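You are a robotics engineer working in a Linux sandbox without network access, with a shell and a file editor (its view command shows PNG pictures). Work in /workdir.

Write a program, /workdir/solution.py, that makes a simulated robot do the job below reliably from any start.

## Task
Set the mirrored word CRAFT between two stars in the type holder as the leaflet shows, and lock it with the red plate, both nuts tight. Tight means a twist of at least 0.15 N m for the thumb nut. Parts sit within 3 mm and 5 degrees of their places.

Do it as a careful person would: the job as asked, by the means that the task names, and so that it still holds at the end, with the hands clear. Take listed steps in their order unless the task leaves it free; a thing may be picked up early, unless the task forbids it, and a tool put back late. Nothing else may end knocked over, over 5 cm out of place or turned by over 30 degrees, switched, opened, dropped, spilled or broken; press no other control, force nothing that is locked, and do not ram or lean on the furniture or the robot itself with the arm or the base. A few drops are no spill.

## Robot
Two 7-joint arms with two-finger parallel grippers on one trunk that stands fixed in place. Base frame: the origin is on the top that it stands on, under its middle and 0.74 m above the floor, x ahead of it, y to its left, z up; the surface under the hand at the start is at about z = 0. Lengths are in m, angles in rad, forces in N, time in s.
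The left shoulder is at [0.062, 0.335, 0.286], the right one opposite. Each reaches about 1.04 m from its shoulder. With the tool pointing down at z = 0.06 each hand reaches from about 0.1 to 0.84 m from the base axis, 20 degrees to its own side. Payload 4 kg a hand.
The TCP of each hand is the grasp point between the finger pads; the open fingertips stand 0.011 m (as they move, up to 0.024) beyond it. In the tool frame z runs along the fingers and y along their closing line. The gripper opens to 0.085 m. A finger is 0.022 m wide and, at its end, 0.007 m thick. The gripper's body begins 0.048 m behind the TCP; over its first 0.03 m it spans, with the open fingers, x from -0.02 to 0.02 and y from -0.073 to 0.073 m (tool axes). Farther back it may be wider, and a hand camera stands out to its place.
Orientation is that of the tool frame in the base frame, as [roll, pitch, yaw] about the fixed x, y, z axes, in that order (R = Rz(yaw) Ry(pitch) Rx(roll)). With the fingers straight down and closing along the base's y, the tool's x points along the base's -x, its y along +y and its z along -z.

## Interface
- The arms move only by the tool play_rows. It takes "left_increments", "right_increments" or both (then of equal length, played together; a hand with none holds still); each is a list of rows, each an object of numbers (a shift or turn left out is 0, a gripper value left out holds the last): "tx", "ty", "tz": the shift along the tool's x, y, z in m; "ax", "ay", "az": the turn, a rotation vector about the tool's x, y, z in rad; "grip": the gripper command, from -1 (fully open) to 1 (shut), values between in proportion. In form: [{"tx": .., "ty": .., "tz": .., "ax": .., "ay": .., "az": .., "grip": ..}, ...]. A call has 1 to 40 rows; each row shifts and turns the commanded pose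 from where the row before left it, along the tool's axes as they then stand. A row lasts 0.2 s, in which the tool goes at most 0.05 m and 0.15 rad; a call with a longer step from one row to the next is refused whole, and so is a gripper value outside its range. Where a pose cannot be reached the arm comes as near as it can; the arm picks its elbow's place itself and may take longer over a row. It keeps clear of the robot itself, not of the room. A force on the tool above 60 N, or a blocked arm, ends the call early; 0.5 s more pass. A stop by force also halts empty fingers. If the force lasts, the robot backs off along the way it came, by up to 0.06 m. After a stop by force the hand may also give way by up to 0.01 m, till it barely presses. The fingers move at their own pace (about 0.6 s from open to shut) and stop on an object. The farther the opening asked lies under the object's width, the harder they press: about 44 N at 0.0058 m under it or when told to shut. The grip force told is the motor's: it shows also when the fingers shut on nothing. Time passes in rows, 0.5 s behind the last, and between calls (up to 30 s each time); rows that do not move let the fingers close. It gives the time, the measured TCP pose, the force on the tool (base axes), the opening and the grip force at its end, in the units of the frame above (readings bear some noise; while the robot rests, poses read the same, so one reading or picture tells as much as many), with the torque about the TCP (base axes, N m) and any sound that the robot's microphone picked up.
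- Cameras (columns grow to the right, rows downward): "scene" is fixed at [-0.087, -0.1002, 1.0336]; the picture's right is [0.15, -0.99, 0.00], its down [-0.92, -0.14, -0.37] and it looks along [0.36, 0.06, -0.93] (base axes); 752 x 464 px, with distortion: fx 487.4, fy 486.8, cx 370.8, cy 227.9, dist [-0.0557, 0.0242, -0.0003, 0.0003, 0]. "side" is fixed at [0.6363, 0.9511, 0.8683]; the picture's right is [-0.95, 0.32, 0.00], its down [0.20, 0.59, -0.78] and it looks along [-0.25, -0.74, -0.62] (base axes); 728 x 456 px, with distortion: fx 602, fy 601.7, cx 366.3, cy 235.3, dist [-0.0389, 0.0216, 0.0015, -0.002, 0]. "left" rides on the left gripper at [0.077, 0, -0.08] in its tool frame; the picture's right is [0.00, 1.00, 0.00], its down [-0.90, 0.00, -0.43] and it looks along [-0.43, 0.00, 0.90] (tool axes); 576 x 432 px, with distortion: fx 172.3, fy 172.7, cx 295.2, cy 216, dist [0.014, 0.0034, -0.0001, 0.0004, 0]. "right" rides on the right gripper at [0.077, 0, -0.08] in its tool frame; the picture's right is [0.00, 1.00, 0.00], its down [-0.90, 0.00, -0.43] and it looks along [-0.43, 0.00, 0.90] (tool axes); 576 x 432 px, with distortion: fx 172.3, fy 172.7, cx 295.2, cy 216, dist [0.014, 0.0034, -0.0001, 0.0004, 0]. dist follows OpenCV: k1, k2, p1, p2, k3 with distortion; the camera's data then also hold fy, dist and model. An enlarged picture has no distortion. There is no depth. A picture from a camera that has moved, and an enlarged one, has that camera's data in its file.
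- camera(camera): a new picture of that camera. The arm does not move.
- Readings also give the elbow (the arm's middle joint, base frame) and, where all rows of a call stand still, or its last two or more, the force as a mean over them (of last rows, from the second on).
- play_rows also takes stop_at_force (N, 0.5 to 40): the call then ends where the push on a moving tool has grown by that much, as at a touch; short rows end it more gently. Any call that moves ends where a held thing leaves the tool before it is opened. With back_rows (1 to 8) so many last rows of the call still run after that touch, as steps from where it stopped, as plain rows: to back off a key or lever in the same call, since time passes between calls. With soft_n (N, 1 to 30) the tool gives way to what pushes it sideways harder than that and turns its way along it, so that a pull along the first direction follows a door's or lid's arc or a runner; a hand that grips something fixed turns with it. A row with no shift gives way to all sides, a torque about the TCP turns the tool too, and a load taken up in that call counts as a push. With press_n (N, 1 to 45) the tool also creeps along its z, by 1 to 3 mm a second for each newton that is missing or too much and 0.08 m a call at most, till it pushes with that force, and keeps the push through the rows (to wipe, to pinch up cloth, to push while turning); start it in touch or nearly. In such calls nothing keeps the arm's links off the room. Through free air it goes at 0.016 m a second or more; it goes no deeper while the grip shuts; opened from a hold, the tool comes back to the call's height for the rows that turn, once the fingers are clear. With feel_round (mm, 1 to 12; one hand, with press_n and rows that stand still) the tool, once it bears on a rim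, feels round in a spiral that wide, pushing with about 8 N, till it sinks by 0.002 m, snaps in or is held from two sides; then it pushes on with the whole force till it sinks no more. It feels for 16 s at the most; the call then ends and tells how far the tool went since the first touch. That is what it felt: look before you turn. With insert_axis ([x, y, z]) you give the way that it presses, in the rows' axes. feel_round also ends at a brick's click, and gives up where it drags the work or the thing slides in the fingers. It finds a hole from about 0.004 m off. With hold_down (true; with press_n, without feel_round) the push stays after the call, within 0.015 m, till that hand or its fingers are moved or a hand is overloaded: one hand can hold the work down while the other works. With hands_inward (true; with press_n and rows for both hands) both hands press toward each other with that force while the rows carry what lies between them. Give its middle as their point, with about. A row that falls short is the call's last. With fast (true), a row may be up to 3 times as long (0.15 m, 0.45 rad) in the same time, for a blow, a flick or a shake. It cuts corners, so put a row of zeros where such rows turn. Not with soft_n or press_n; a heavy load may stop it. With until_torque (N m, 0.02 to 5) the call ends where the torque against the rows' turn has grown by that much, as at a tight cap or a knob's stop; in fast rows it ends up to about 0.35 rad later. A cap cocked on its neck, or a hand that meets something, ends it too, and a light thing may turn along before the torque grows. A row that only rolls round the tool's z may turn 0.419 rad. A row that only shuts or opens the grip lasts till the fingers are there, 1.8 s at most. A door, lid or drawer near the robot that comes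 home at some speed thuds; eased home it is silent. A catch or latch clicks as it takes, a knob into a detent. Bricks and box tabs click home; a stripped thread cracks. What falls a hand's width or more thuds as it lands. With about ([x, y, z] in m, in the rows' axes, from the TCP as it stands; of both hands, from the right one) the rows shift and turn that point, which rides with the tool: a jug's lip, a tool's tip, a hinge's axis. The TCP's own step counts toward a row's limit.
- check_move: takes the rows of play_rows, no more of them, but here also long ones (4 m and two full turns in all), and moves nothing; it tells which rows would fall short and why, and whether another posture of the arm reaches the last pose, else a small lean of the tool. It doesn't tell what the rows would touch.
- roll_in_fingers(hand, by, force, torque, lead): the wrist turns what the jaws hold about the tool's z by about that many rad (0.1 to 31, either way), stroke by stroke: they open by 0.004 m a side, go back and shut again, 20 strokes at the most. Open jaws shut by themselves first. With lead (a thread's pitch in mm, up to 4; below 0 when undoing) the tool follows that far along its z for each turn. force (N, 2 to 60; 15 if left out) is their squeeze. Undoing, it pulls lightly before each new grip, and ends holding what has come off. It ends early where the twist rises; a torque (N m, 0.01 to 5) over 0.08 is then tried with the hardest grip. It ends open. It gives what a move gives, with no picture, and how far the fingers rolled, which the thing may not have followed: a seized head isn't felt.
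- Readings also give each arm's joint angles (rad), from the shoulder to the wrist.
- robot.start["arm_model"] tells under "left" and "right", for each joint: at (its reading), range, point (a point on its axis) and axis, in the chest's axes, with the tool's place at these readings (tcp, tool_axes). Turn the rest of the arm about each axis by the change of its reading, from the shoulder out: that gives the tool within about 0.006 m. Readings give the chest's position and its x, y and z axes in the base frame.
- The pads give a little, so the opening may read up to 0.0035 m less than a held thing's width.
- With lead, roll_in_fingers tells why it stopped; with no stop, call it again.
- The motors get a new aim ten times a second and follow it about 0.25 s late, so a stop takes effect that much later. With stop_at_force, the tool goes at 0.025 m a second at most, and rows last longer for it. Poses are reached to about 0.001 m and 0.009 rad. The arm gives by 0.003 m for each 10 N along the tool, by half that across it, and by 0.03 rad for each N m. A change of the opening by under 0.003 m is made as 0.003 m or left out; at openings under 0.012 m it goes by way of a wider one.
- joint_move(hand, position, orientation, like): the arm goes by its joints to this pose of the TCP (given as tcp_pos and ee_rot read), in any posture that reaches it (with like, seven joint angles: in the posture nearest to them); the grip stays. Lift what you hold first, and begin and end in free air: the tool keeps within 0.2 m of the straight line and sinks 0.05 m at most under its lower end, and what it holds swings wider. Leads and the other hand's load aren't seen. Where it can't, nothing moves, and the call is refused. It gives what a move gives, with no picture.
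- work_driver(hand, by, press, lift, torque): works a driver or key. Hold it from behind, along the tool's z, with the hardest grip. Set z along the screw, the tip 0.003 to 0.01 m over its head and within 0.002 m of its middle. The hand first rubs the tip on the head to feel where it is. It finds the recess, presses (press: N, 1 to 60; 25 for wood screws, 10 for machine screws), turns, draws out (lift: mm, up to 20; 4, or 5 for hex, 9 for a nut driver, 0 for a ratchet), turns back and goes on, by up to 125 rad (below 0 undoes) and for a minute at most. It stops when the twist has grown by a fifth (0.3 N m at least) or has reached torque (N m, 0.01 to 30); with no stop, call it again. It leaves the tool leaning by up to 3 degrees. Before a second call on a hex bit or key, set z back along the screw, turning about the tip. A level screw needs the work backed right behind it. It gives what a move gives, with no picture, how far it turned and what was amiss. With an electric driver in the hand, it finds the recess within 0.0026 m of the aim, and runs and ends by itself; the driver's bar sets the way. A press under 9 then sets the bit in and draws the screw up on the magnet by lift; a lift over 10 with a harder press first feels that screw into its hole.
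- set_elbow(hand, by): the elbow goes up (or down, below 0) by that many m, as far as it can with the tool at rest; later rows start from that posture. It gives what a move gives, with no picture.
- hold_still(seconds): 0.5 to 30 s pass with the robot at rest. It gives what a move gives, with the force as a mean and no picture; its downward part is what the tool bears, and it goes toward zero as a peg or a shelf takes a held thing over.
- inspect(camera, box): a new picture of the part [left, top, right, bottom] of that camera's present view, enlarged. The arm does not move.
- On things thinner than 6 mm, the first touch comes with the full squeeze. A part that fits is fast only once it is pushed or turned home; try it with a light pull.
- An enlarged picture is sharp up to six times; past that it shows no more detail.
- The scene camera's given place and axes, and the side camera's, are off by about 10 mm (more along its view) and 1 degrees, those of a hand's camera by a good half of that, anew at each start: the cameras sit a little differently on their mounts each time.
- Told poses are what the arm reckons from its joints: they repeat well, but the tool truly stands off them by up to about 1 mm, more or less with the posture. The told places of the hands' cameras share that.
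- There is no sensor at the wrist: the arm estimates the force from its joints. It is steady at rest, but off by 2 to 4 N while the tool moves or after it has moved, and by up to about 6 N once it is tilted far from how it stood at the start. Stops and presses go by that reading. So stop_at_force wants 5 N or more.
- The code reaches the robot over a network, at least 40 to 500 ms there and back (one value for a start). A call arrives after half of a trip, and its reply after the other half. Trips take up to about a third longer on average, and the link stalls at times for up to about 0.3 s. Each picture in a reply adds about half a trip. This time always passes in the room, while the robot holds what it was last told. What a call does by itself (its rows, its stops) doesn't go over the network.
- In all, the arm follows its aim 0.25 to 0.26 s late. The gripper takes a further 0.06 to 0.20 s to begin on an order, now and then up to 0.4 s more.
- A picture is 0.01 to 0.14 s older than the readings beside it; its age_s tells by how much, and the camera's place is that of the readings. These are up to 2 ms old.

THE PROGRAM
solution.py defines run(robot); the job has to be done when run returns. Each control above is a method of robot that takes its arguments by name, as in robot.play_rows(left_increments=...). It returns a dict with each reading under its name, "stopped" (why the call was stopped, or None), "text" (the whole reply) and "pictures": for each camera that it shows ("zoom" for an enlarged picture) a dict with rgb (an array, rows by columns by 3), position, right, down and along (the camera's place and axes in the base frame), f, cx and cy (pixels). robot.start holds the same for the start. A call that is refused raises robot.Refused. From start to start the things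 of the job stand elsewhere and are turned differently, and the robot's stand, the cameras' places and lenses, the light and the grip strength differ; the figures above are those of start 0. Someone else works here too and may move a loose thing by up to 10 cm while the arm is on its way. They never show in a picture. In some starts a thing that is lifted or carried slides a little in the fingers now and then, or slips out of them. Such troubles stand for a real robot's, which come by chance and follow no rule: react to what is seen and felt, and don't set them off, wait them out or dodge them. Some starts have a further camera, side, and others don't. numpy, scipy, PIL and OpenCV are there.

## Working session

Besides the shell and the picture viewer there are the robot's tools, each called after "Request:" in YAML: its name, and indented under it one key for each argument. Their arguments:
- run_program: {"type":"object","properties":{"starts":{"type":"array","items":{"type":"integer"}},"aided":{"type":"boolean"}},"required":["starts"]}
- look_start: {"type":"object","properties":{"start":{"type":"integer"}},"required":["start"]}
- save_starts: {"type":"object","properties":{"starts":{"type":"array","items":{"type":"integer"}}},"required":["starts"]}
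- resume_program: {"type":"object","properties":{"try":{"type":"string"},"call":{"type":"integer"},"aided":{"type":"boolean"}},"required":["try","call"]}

Start 0 reads:
time: 0.0
left_tcp_pos: [0.5405, 0.0533, 0.3063]
left_ee_rot: [-3.141, 0.0, -3.141]
left_wrist_force: [0.0, 0.0, 0.0]
left_wrist_torque: [0.0, 0.0, 0.0]
left_grip_width: 0.0853
left_finger_force: 0.1
left_joint angles: [0.335, 0.644, -0.4, 0.998, 0.236, 1.539, 2.473]
left_elbow: [0.298, 0.253, 0.6239]
right_tcp_pos: [0.443, -0.4299, 0.3184]
right_ee_rot: [-3.142, 0.0, -3.14]
right_wrist_force: [0.0, 0.0, 0.0]
right_wrist_torque: [0.0, 0.0, 0.0]
right_grip_width: 0.0853
right_finger_force: 0.0
right_joint angles: [0.536, 0.305, 1.072, 1.606, -0.272, 1.393, -2.576]
right_elbow: [0.1781, -0.27, 0.6851]
chest position: [-0.0001, 0.0002, 0.2859]
chest axes: [[1.0, 0.0004, 0.0], [-0.0004, 1.0, 0.0], [0.0, 0.0, 1.0]]
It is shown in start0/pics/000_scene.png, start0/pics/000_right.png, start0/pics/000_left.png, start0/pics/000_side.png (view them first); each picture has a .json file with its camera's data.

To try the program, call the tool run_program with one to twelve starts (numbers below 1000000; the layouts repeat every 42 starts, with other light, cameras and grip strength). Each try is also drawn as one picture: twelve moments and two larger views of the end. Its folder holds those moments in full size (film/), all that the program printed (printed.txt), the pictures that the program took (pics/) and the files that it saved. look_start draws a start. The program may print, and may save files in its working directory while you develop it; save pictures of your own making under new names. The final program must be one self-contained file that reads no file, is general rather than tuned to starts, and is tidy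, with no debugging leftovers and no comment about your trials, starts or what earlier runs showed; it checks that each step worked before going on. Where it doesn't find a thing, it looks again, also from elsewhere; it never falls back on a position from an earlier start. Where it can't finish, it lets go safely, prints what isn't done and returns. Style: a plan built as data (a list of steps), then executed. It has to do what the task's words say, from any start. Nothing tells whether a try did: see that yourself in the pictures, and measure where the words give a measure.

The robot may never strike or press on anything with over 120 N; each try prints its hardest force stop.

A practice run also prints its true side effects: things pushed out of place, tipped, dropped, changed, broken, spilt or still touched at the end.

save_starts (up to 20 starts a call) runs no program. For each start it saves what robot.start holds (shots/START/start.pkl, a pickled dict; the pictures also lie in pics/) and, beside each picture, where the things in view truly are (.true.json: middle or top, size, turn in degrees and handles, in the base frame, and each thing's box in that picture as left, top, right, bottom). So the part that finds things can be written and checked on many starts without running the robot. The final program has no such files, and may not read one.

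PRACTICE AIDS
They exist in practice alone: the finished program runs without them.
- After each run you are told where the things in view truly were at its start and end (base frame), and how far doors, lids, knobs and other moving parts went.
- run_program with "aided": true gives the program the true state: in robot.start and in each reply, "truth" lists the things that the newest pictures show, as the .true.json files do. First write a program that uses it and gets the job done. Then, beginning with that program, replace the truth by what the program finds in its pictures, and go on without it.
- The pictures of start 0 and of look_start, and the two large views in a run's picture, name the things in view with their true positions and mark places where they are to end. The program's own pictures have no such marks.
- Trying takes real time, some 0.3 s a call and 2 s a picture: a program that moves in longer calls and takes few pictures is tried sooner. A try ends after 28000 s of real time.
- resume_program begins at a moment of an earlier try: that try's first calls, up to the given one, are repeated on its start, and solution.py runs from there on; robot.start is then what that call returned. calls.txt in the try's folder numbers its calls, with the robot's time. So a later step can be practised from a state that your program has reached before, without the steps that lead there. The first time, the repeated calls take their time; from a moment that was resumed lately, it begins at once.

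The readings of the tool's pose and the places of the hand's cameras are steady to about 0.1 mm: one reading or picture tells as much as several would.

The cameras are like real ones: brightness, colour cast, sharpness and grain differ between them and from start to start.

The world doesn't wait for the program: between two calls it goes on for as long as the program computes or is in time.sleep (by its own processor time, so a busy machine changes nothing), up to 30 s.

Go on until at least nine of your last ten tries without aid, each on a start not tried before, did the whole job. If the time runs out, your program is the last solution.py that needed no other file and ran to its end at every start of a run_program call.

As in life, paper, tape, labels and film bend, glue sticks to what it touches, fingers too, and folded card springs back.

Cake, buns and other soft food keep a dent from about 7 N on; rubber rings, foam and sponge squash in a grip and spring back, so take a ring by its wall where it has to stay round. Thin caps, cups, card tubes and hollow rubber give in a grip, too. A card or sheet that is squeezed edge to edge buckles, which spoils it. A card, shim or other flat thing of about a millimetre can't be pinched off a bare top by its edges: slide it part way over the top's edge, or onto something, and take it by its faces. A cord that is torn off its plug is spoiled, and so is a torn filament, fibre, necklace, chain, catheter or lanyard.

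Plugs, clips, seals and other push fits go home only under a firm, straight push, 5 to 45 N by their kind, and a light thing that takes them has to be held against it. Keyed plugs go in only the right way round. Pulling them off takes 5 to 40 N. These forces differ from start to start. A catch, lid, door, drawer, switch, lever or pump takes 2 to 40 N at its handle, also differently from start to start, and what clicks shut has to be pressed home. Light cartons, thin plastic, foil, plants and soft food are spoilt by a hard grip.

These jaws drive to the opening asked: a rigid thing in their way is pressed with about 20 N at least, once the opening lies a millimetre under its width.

```bash
cd /workdir; ls -laR . | head -50; cat start0/pics/*.json; nproc; free -g; python3 -V
```

```text
.:
total 16
drwxr-xr-x  4 agent agent 4096 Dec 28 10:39 .
drwxr-xr-x 22 root  root  4096 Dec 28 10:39 ..
drwxr-xr-x  2 agent agent 4096 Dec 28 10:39 pics
drwxr-xr-x  3 agent agent 4096 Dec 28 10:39 start0

./pics:
total 8
drwxr-xr-x 2 agent agent 4096 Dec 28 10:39 .
drwxr-xr-x 4 agent agent 4096 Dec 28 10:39 ..

./start0:
total 12
drwxr-xr-x 3 agent agent 4096 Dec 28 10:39 .
drwxr-xr-x 4 agent agent 4096 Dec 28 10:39 ..
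drwxr-xr-x 2 agent agent 4096 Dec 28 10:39 pics

./start0/pics:
total 1516
drwxr-xr-x 2 agent agent   4096 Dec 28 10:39 .
drwxr-xr-x 3 agent agent   4096 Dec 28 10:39 ..
-rw-r--r-- 1 agent agent    274 Jan  1  1970 000_left.json
-rw-r--r-- 1 agent agent 297333 Jan  1  1970 000_left.png
-rw-r--r-- 1 agent agent    274 Jan  1  1970 000_right.json
-rw-r--r-- 1 agent agent 344962 Jan  1  1970 000_right.png
-rw-r--r-- 1 agent agent    278 Jan  1  1970 000_scene.json
-rw-r--r-- 1 agent agent 460411 Jan  1  1970 000_scene.png
-rw-r--r-- 1 agent agent    275 Jan  1  1970 000_side.json
-rw-r--r-- 1 agent agent 416931 Jan  1  1970 000_side.png
{"position": [0.4634, 0.0534, 0.3877], "right": [-0.0006, 1.0, -0.0006], "down": [0.9026, 0.0008, 0.4303], "along": [0.4303, -0.0003, -0.9026], "f": 172.3, "cx": 295.2, "cy": 216.0, "fy": 172.7, "dist": [0.014, 0.0034, -0.0001, 0.0004, 0], "model": "radial", "age_s": 0.026}{"position": [0.3663, -0.4294, 0.3991], "right": [-0.0027, 1.0, -0.0011], "down": [0.9027, 0.0029, 0.4302], "along": [0.4302, 0.0003, -0.9027], "f": 172.3, "cx": 295.2, "cy": 216.0, "fy": 172.7, "dist": [0.014, 0.0034, -0.0001, 0.0004, 0], "model": "radial", "age_s": 0.039}{"position": [-0.087, -0.1002, 1.0336], "right": [0.1514, -0.9885, 0.0], "down": [-0.9188, -0.1407, -0.3687], "along": [0.3644, 0.0558, -0.9296], "f": 487.4, "cx": 370.8, "cy": 227.9, "fy": 486.8, "dist": [-0.0557, 0.0242, -0.0003, 0.0003, 0], "model": "radial", "age_s": 0.066}{"position": [0.6363, 0.9511, 0.8683], "right": [-0.9479, 0.3186, 0.0], "down": [0.1974, 0.5873, -0.7849], "along": [-0.2501, -0.744, -0.6196], "f": 602.0, "cx": 366.3, "cy": 235.3, "fy": 601.7, "dist": [-0.0389, 0.0216, 0.0015, -0.002, 0], "model": "radial", "age_s": 0.046}2
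               total        used        free      shared  buff/cache   available
Mem:               3           0           3           0           0           3
Swap:              0           0           0
Python 3.13.15
```

View /workdir/start0/pics/000_scene.png

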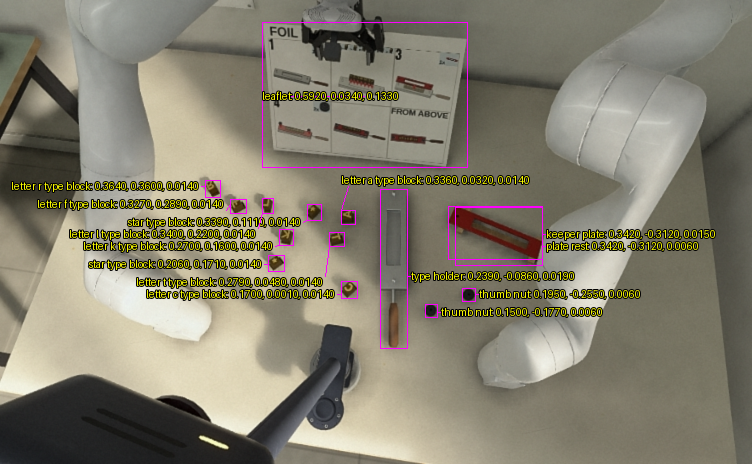

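View /workdir/start0/pics/000_right.png

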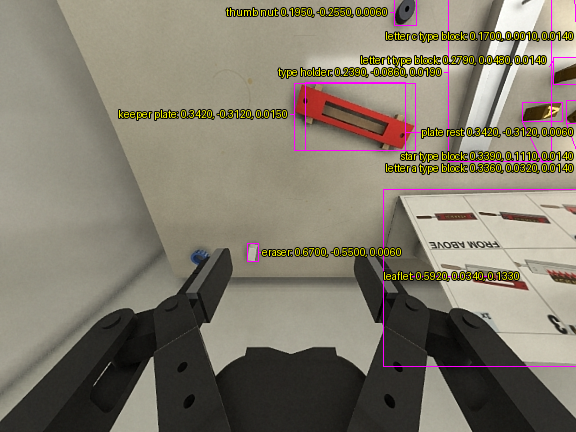

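View /workdir/start0/pics/000_left.png

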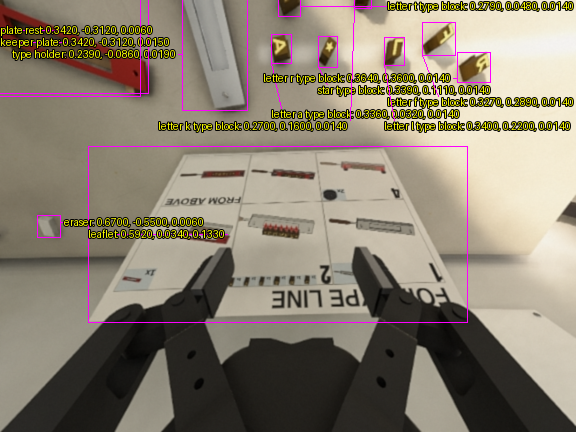

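View /workdir/start0/pics/000_side.png

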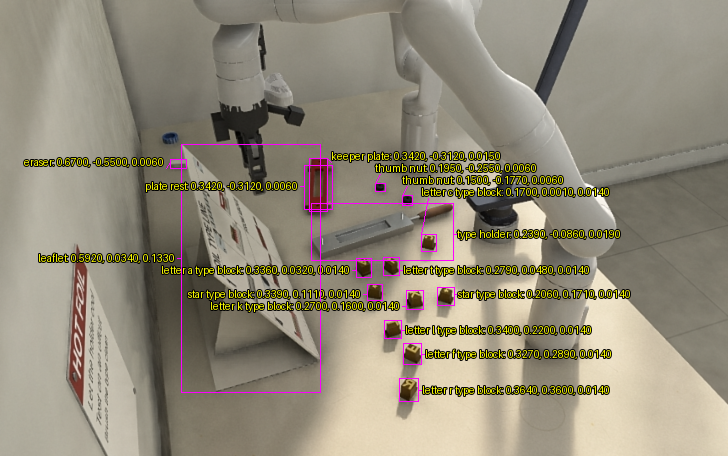

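Request:
save_starts:
  starts: [0,1,2,3,4,5,6,7,8,9,10,11,12,13,14,15,16,17,18,19]

```text
shots/0: start.pkl, pics/000_scene.true.json, pics/000_right.true.json, pics/000_left.true.json, pics/000_side.true.json
shots/1: start.pkl, pics/000_scene.true.json, pics/000_right.true.json, pics/000_left.true.json, pics/000_side.true.json
shots/2: start.pkl, pics/000_scene.true.json, pics/000_right.true.json, pics/000_left.true.json, pics/000_side.true.json
shots/3: start.pkl, pics/000_scene.true.json, pics/000_right.true.json, pics/000_left.true.json, pics/000_side.true.json
shots/4: start.pkl, pics/000_scene.true.json, pics/000_right.true.json, pics/000_left.true.json, pics/000_side.true.json
shots/5: start.pkl, pics/000_scene.true.json, pics/000_right.true.json, pics/000_left.true.json, pics/000_side.true.json
shots/6: start.pkl, pics/000_scene.true.json, pics/000_right.true.json, pics/000_left.true.json, pics/000_side.true.json
shots/7: start.pkl, pics/000_scene.true.json, pics/000_right.true.json, pics/000_left.true.json, pics/000_side.true.json
shots/8: start.pkl, pics/000_scene.true.json, pics/000_right.true.json, pics/000_left.true.json, pics/000_side.true.json
shots/9: start.pkl, pics/000_scene.true.json, pics/000_right.true.json, pics/000_left.true.json, pics/000_side.true.json
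shots/10: start.pkl, pics/000_scene.true.json, pics/000_right.true.json, pics/000_left.true.json, pics/000_side.true.json
shots/11: start.pkl, pics/000_scene.true.json, pics/000_right.true.json, pics/000_left.true.json, pics/000_side.true.json
shots/12: start.pkl, pics/000_scene.true.json, pics/000_right.true.json, pics/000_left.true.json, pics/000_side.true.json
shots/13: start.pkl, pics/000_scene.true.json, pics/000_right.true.json, pics/000_left.true.json, pics/000_side.true.json
shots/14: start.pkl, pics/000_scene.true.json, pics/000_right.true.json, pics/000_left.true.json, pics/000_side.true.json
shots/15: start.pkl, pics/000_scene.true.json, pics/000_right.true.json, pics/000_left.true.json, pics/000_side.true.json
shots/16: start.pkl, pics/000_scene.true.json, pics/000_right.true.json, pics/000_left.true.json, pics/000_side.true.json
shots/17: start.pkl, pics/000_scene.true.json, pics/000_right.true.json, pics/000_left.true.json, pics/000_side.true.json
shots/18: start.pkl, pics/000_scene.true.json, pics/000_right.true.json, pics/000_left.true.json, pics/000_side.true.json
shots/19: start.pkl, pics/000_scene.true.json, pics/000_right.true.json, pics/000_left.true.json, pics/000_side.true.json
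```

Request:
look_start:
  start: 1

```text
time: 0.0
left_tcp_pos: [0.4155, 0.6271, 0.2976]
left_ee_rot: [-3.141, 0.0, -3.142]
left_wrist_force: [0.0, 0.0, 0.0]
left_wrist_torque: [0.0, 0.0, 0.0]
left_grip_width: 0.0851
left_finger_force: 0.1
left_joint angles: [-0.515, 0.384, 0.274, 1.417, -0.103, 1.356, -2.349]
left_elbow: [0.1961, 0.413, 0.675]
right_tcp_pos: [0.3749, 0.0312, 0.2759]
right_ee_rot: [3.142, 0.0, -3.141]
right_wrist_force: [0.0, 0.0, 0.0]
right_wrist_torque: [0.0, 0.0, 0.0]
right_grip_width: 0.0851
right_finger_force: 0.0
right_joint angles: [0.852, 0.431, 0.003, 1.407, -0.002, 1.304, 2.292]
right_elbow: [0.18, -0.2011, 0.6679]
chest position: [-0.0002, 0.0, 0.2859]
chest axes: [[1.0, 0.0004, 0.0], [-0.0004, 1.0, 0.0], [0.0, 0.0, 1.0]]
pictures: runs/002_start1/pics/000_scene.png, runs/002_start1/pics/000_right.png, runs/002_start1/pics/000_left.png, runs/002_start1/pics/000_side.png
```

```bash
cd /workdir; ls shots/0 shots/0/pics; cat shots/0/pics/000_scene.true.json; echo; python3 -c "
import pickle
d=pickle.load(open('shots/0/start.pkl','rb'))
for k,v in d.items():
    if k=='pictures':
        for c,p in v.items(): print(c,{a:(b if a!='rgb' else b.shape) for a,b in p.items()})
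    else: print(k,repr(v))
"; pip list 2>/dev/null
```

```text
shots/0:
pics
start.pkl

shots/0/pics:
000_left.json
000_left.png
000_left.true.json
000_right.json
000_right.png
000_right.true.json
000_scene.json
000_scene.png
000_scene.true.json
000_side.json
000_side.png
000_side.true.json
{"time_s": 0.0, "things": [{"name": "type holder", "centre": [0.239, -0.086, 0.019], "size": [0.358, 0.056, 0.038], "yaw": -173.0, "tilt": 0, "foot_top_z": [0.0, 0.038], "box": [380, 189, 407, 348]}, {"name": "star type block", "centre": [0.339, 0.111, 0.014], "size": [0.016, 0.03, 0.028], "yaw": 58.0, "tilt": 0, "foot_top_z": [0.0, 0.028], "box": [307, 204, 321, 220]}, {"name": "letter t type block", "centre": [0.279, 0.048, 0.014], "size": [0.018, 0.03, 0.028], "yaw": -157.0, "tilt": 0, "foot_top_z": [0.0, 0.028], "box": [329, 232, 344, 246]}, {"name": "letter f type block", "centre": [0.327, 0.289, 0.014], "size": [0.017, 0.03, 0.028], "yaw": 39.0, "tilt": 0, "foot_top_z": [0.0, 0.028], "box": [230, 199, 246, 213]}, {"name": "letter a type block", "centre": [0.336, 0.032, 0.014], "size": [0.022, 0.03, 0.028], "yaw": 11.0, "tilt": 0, "foot_top_z": [0.0, 0.028], "box": [341, 210, 355, 224]}, {"name": "letter r type block", "centre": [0.364, 0.36, 0.014], "size": [0.02, 0.03, 0.028], "yaw": 128.0, "tilt": 0, "foot_top_z": [0.0, 0.028], "box": [205, 180, 220, 197]}, {"name": "letter c type block", "centre": [0.17, 0.001, 0.014], "size": [0.019, 0.03, 0.028], "yaw": -129.0, "tilt": 0, "foot_top_z": [0.0, 0.028], "box": [341, 281, 357, 298]}, {"name": "star type block", "centre": [0.206, 0.171, 0.014], "size": [0.016, 0.03, 0.028], "yaw": -134.0, "tilt": 0, "foot_top_z": [0.0, 0.028], "box": [268, 255, 284, 271]}, {"name": "keeper plate", "centre": [0.342, -0.312, 0.015], "size": [0.232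, 0.044, 0.006], "yaw": -107.0, "tilt": 0, "foot_top_z": [0.012, 0.018], "box": [448, 206, 542, 259]}, {"name": "thumb nut", "centre": [0.15, -0.177, 0.006], "size": [0.025, 0.024, 0.012], "yaw": -32.0, "tilt": 0, "foot_top_z": [0.0, 0.012], "box": [425, 304, 437, 317]}, {"name": "thumb nut", "centre": [0.195, -0.255, 0.006], "size": [0.025, 0.024, 0.012], "yaw": -55.0, "tilt": 0, "foot_top_z": [0.0, 0.012], "box": [462, 288, 475, 301]}, {"name": "leaflet", "centre": [0.592, 0.034, 0.133], "size": [0.42, 0.193, 0.265], "yaw": -88.0, "tilt": 0, "foot_top_z": [0.0, 0.265], "box": [262, 22, 467, 167]}, {"name": "plate rest", "centre": [0.342, -0.312, 0.006], "size": [0.184, 0.064, 0.012], "yaw": -107.0, "tilt": 0, "foot_top_z": [0.0, 0.012], "box": [455, 207, 542, 265]}, {"name": "letter l type block", "centre": [0.34, 0.22, 0.014], "size": [0.015, 0.03, 0.028], "yaw": -87.0, "tilt": 0, "foot_top_z": [0.0, 0.028], "box": [262, 198, 273, 213]}, {"name": "eraser", "centre": [0.67, -0.55, 0.006], "size": [0.022, 0.052, 0.012], "yaw": -104.0, "tilt": 0, "foot_top_z": [0.0, 0.012]}, {"name": "letter k type block", "centre": [0.27, 0.16, 0.014], "size": [0.021, 0.03, 0.028], "yaw": -93.0, "tilt": 0, "foot_top_z": [0.0, 0.028], "box": [279, 229, 293, 245]}]}
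stopped None
text 'time: 0.0\nleft_tcp_pos: [0.5405, 0.0533, 0.3063]\nleft_ee_rot: [-3.141, 0.0, -3.141]\nleft_wrist_force: [0.0, 0.0, 0.0]\nleft_wrist_torque: [0.0, 0.0, 0.0]\nleft_grip_width: 0.0853\nleft_finger_force: 0.1\nleft_joint angles: [0.335, 0.644, -0.4, 0.998, 0.236, 1.539, 2.473]\nleft_elbow: [0.298, 0.253, 0.6239]\nright_tcp_pos: [0.443, -0.4299, 0.3184]\nright_ee_rot: [-3.142, 0.0, -3.14]\nright_wrist_force: [0.0, 0.0, 0.0]\nright_wrist_torque: [0.0, 0.0, 0.0]\nright_grip_width: 0.0853\nright_finger_force: 0.0\nright_joint angles: [0.536, 0.305, 1.072, 1.606, -0.272, 1.393, -2.576]\nright_elbow: [0.1781, -0.27, 0.6851]\nchest position: [-0.0001, 0.0002, 0.2859]\nchest axes: [[1.0, 0.0004, 0.0], [-0.0004, 1.0, 0.0], [0.0, 0.0, 1.0]]'
time 0.0
left_tcp_pos [0.5405, 0.0533, 0.3063]
left_ee_rot [-3.141, 0.0, -3.141]
left_wrist_force [0.0, 0.0, 0.0]
left_wrist_torque [0.0, 0.0, 0.0]
left_grip_width 0.0853
left_finger_force 0.1
left_joint angles [0.335, 0.644, -0.4, 0.998, 0.236, 1.539, 2.473]
left_elbow [0.298, 0.253, 0.6239]
right_tcp_pos [0.443, -0.4299, 0.3184]
right_ee_rot [-3.142, 0.0, -3.14]
right_wrist_force [0.0, 0.0, 0.0]
right_wrist_torque [0.0, 0.0, 0.0]
right_grip_width 0.0853
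right_finger_force 0.0
right_joint angles [0.536, 0.305, 1.072, 1.606, -0.272, 1.393, -2.576]
right_elbow [0.1781, -0.27, 0.6851]
chest position [-0.0001, 0.0002, 0.2859]
chest axes [[1.0, 0.0004, 0.0], [-0.0004, 1.0, 0.0], [0.0, 0.0, 1.0]]
scene {'position': array([-0.087 , -0.1002,  1.0336]), 'right': array([ 0.1514, -0.9885,  0.    ]), 'down': array([-0.9188, -0.1407, -0.3687]), 'along': array([ 0.3644,  0.0558, -0.9296]), 'f': 487.4, 'cx': 370.8, 'cy': 227.9, 'fy': 486.8, 'dist': array([-0.0557,  0.0242, -0.0003,  0.0003,  0.    ]), 'model': 'radial', 'age_s': 0.066, 'rgb': (464, 752, 3)}
right {'position': array([ 0.3663, -0.4294,  0.3991]), 'right': array([-0.0027,  1.    , -0.0011]), 'down': array([0.9027, 0.0029, 0.4302]), 'along': array([ 4.302e-01,  3.000e-04, -9.027e-01]), 'f': 172.3, 'cx': 295.2, 'cy': 216.0, 'fy': 172.7, 'dist': array([ 0.014 ,  0.0034, -0.0001,  0.0004,  0.    ]), 'model': 'radial', 'age_s': 0.039, 'rgb': (432, 576, 3)}
left {'position': array([0.4634, 0.0534, 0.3877]), 'right': array([-6.e-04,  1.e+00, -6.e-04]), 'down': array([9.026e-01, 8.000e-04, 4.303e-01]), 'along': array([ 4.303e-01, -3.000e-04, -9.026e-01]), 'f': 172.3, 'cx': 295.2, 'cy': 216.0, 'fy': 172.7, 'dist': array([ 0.014 ,  0.0034, -0.0001,  0.0004,  0.    ]), 'model': 'radial', 'age_s': 0.026, 'rgb': (432, 576, 3)}
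side {'position': array([0.6363, 0.9511, 0.8683]), 'right': array([-0.9479,  0.3186,  0.    ]), 'down': array([ 0.1974,  0.5873, -0.7849]), 'along': array([-0.2501, -0.744 , -0.6196]), 'f': 602.0, 'cx': 366.3, 'cy': 235.3, 'fy': 601.7, 'dist': array([-0.0389,  0.0216,  0.0015, -0.002 ,  0.    ]), 'model': 'radial', 'age_s': 0.046, 'rgb': (456, 728, 3)}
arm_model {'left': {'at': [0.3358, 0.64333, -0.4002, 0.99868, 0.23597, 1.54008, 2.47313], 'range': [[-3.05433, 3.05433], [-2.19911, 2.19911], [-3.05433, 3.05433], [0.03491, 2.53073], [-3.05433, 3.05433], [-2.04204, 2.04204], [-3.05433, 3.05433]], 'point': [[0.06, 0.33, -0.1283], [0.0618, 0.3351, 0.0], [0.183, 0.2995, 0.1684], [0.2983, 0.2531, 0.3382], [0.4579, 0.1189, 0.3332], [0.5408, 0.053, 0.3299], [0.5406, 0.0529, 0.1624]], 'axis': [[0.0, 0.0, -1.0], [0.3295, 0.9442, 0.0], [0.5663, -0.1976, 0.8001], [0.5977, 0.7669, -0.2337], [0.7837, -0.6204, -0.0313], [0.6207, 0.7841, 0.0001], [-0.0003, 0.0004, -1.0]], 'slides': [False, False, False, False, False, False, False], 'tcp': [0.5406, 0.053, 0.0204], 'tool_axes': [[-1.0, 0.0012, 0.0003], [0.0012, 1.0, 0.0004], [-0.0003, 0.0004, -1.0]]}, 'right': {'at': [0.53564, 0.30631, 1.07093, 1.60553, -0.2721, 1.39207, -2.57646], 'range': [[-3.05433, 3.05433], [-2.19911, 2.19911], [-3.05433, 3.05433], [0.03491, 2.53073], [-3.05433, 3.05433], [-2.04204, 2.04204], [-3.05433, 3.05433]], 'point': [[0.06, -0.33, -0.1283], [0.0627, -0.3346, 0.0], [0.1205, -0.3077, 0.2006], [0.1781, -0.27, 0.3995], [0.3544, -0.3744, 0.3608], [0.4426, -0.43, 0.342], [0.4427, -0.4299, 0.1746]], 'axis': [[0.0, 0.0, 1.0], [-0.5104, 0.8599, 0.0], [-0.2593, -0.1539, -0.9535], [0.4749, 0.8393, -0.2646], [-0.8315, 0.5264, 0.1776], [0.5349, 0.8449, -0.0002], [-0.0001, 0.0003, 1.0]], 'slides': [False, False, False, False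, False, False, False], 'tcp': [0.4427, -0.4299, 0.0325], 'tool_axes': [[-1.0, -0.0008, 0.0], [-0.0008, 1.0, -0.0003], [0.0001, -0.0003, -1.0]]}}
```

View /workdir/runs/002_start1/pics/000_scene.png

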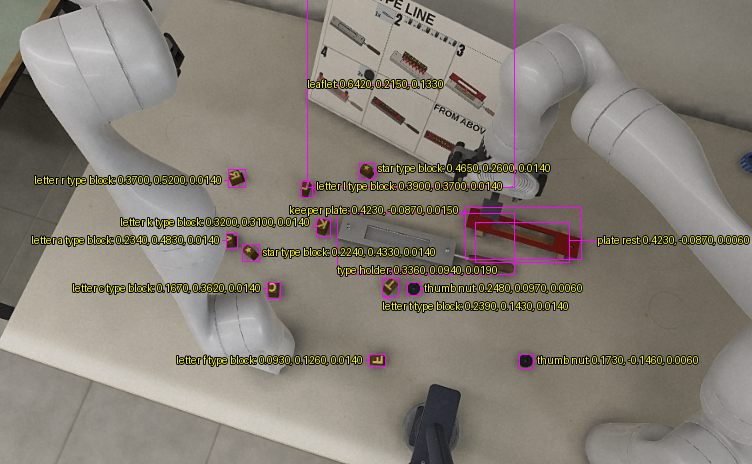

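Request:
save_starts:
  starts: [20,21,22,23,24,25,26,27,28,29,30,31,32,33,34,35,36,37,38,39]

```text
shots/20: start.pkl, pics/000_scene.true.json, pics/000_right.true.json, pics/000_left.true.json, pics/000_side.true.json
shots/21: start.pkl, pics/000_scene.true.json, pics/000_right.true.json, pics/000_left.true.json, pics/000_side.true.json
shots/22: start.pkl, pics/000_scene.true.json, pics/000_right.true.json, pics/000_left.true.json, pics/000_side.true.json
shots/23: start.pkl, pics/000_scene.true.json, pics/000_right.true.json, pics/000_left.true.json, pics/000_side.true.json
shots/24: start.pkl, pics/000_scene.true.json, pics/000_right.true.json, pics/000_left.true.json, pics/000_side.true.json
shots/25: start.pkl, pics/000_scene.true.json, pics/000_right.true.json, pics/000_left.true.json, pics/000_side.true.json
shots/26: start.pkl, pics/000_scene.true.json, pics/000_right.true.json, pics/000_left.true.json, pics/000_side.true.json
shots/27: start.pkl, pics/000_scene.true.json, pics/000_right.true.json, pics/000_left.true.json, pics/000_side.true.json
shots/28: start.pkl, pics/000_scene.true.json, pics/000_right.true.json, pics/000_left.true.json, pics/000_side.true.json
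shots/29: start.pkl, pics/000_scene.true.json, pics/000_right.true.json, pics/000_left.true.json, pics/000_side.true.json
shots/30: start.pkl, pics/000_scene.true.json, pics/000_right.true.json, pics/000_left.true.json, pics/000_side.true.json
shots/31: start.pkl, pics/000_scene.true.json, pics/000_right.true.json, pics/000_left.true.json, pics/000_side.true.json
shots/32: start.pkl, pics/000_scene.true.json, pics/000_right.true.json, pics/000_left.true.json, pics/000_side.true.json
shots/33: start.pkl, pics/000_scene.true.json, pics/000_right.true.json, pics/000_left.true.json, pics/000_side.true.json
shots/34: start.pkl, pics/000_scene.true.json, pics/000_right.true.json, pics/000_left.true.json, pics/000_side.true.json
shots/35: start.pkl, pics/000_scene.true.json, pics/000_right.true.json, pics/000_left.true.json, pics/000_side.true.json
shots/36: start.pkl, pics/000_scene.true.json, pics/000_right.true.json, pics/000_left.true.json, pics/000_side.true.json
shots/37: start.pkl, pics/000_scene.true.json, pics/000_right.true.json, pics/000_left.true.json, pics/000_side.true.json
shots/38: start.pkl, pics/000_scene.true.json, pics/000_right.true.json, pics/000_left.true.json, pics/000_side.true.json
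shots/39: start.pkl, pics/000_scene.true.json, pics/000_right.true.json, pics/000_left.true.json, pics/000_side.true.json
```

Request:
save_starts:
  starts: [40,41,42,43,44,45]

```text
shots/40: start.pkl, pics/000_scene.true.json, pics/000_right.true.json, pics/000_left.true.json, pics/000_side.true.json
shots/41: start.pkl, pics/000_scene.true.json, pics/000_right.true.json, pics/000_left.true.json, pics/000_side.true.json
shots/42: start.pkl, pics/000_scene.true.json, pics/000_right.true.json, pics/000_left.true.json, pics/000_side.true.json
shots/43: start.pkl, pics/000_scene.true.json, pics/000_right.true.json, pics/000_left.true.json, pics/000_side.true.json
shots/44: start.pkl, pics/000_scene.true.json, pics/000_right.true.json, pics/000_left.true.json, pics/000_side.true.json
shots/45: start.pkl, pics/000_scene.true.json, pics/000_right.true.json, pics/000_left.true.json, pics/000_side.true.json
```

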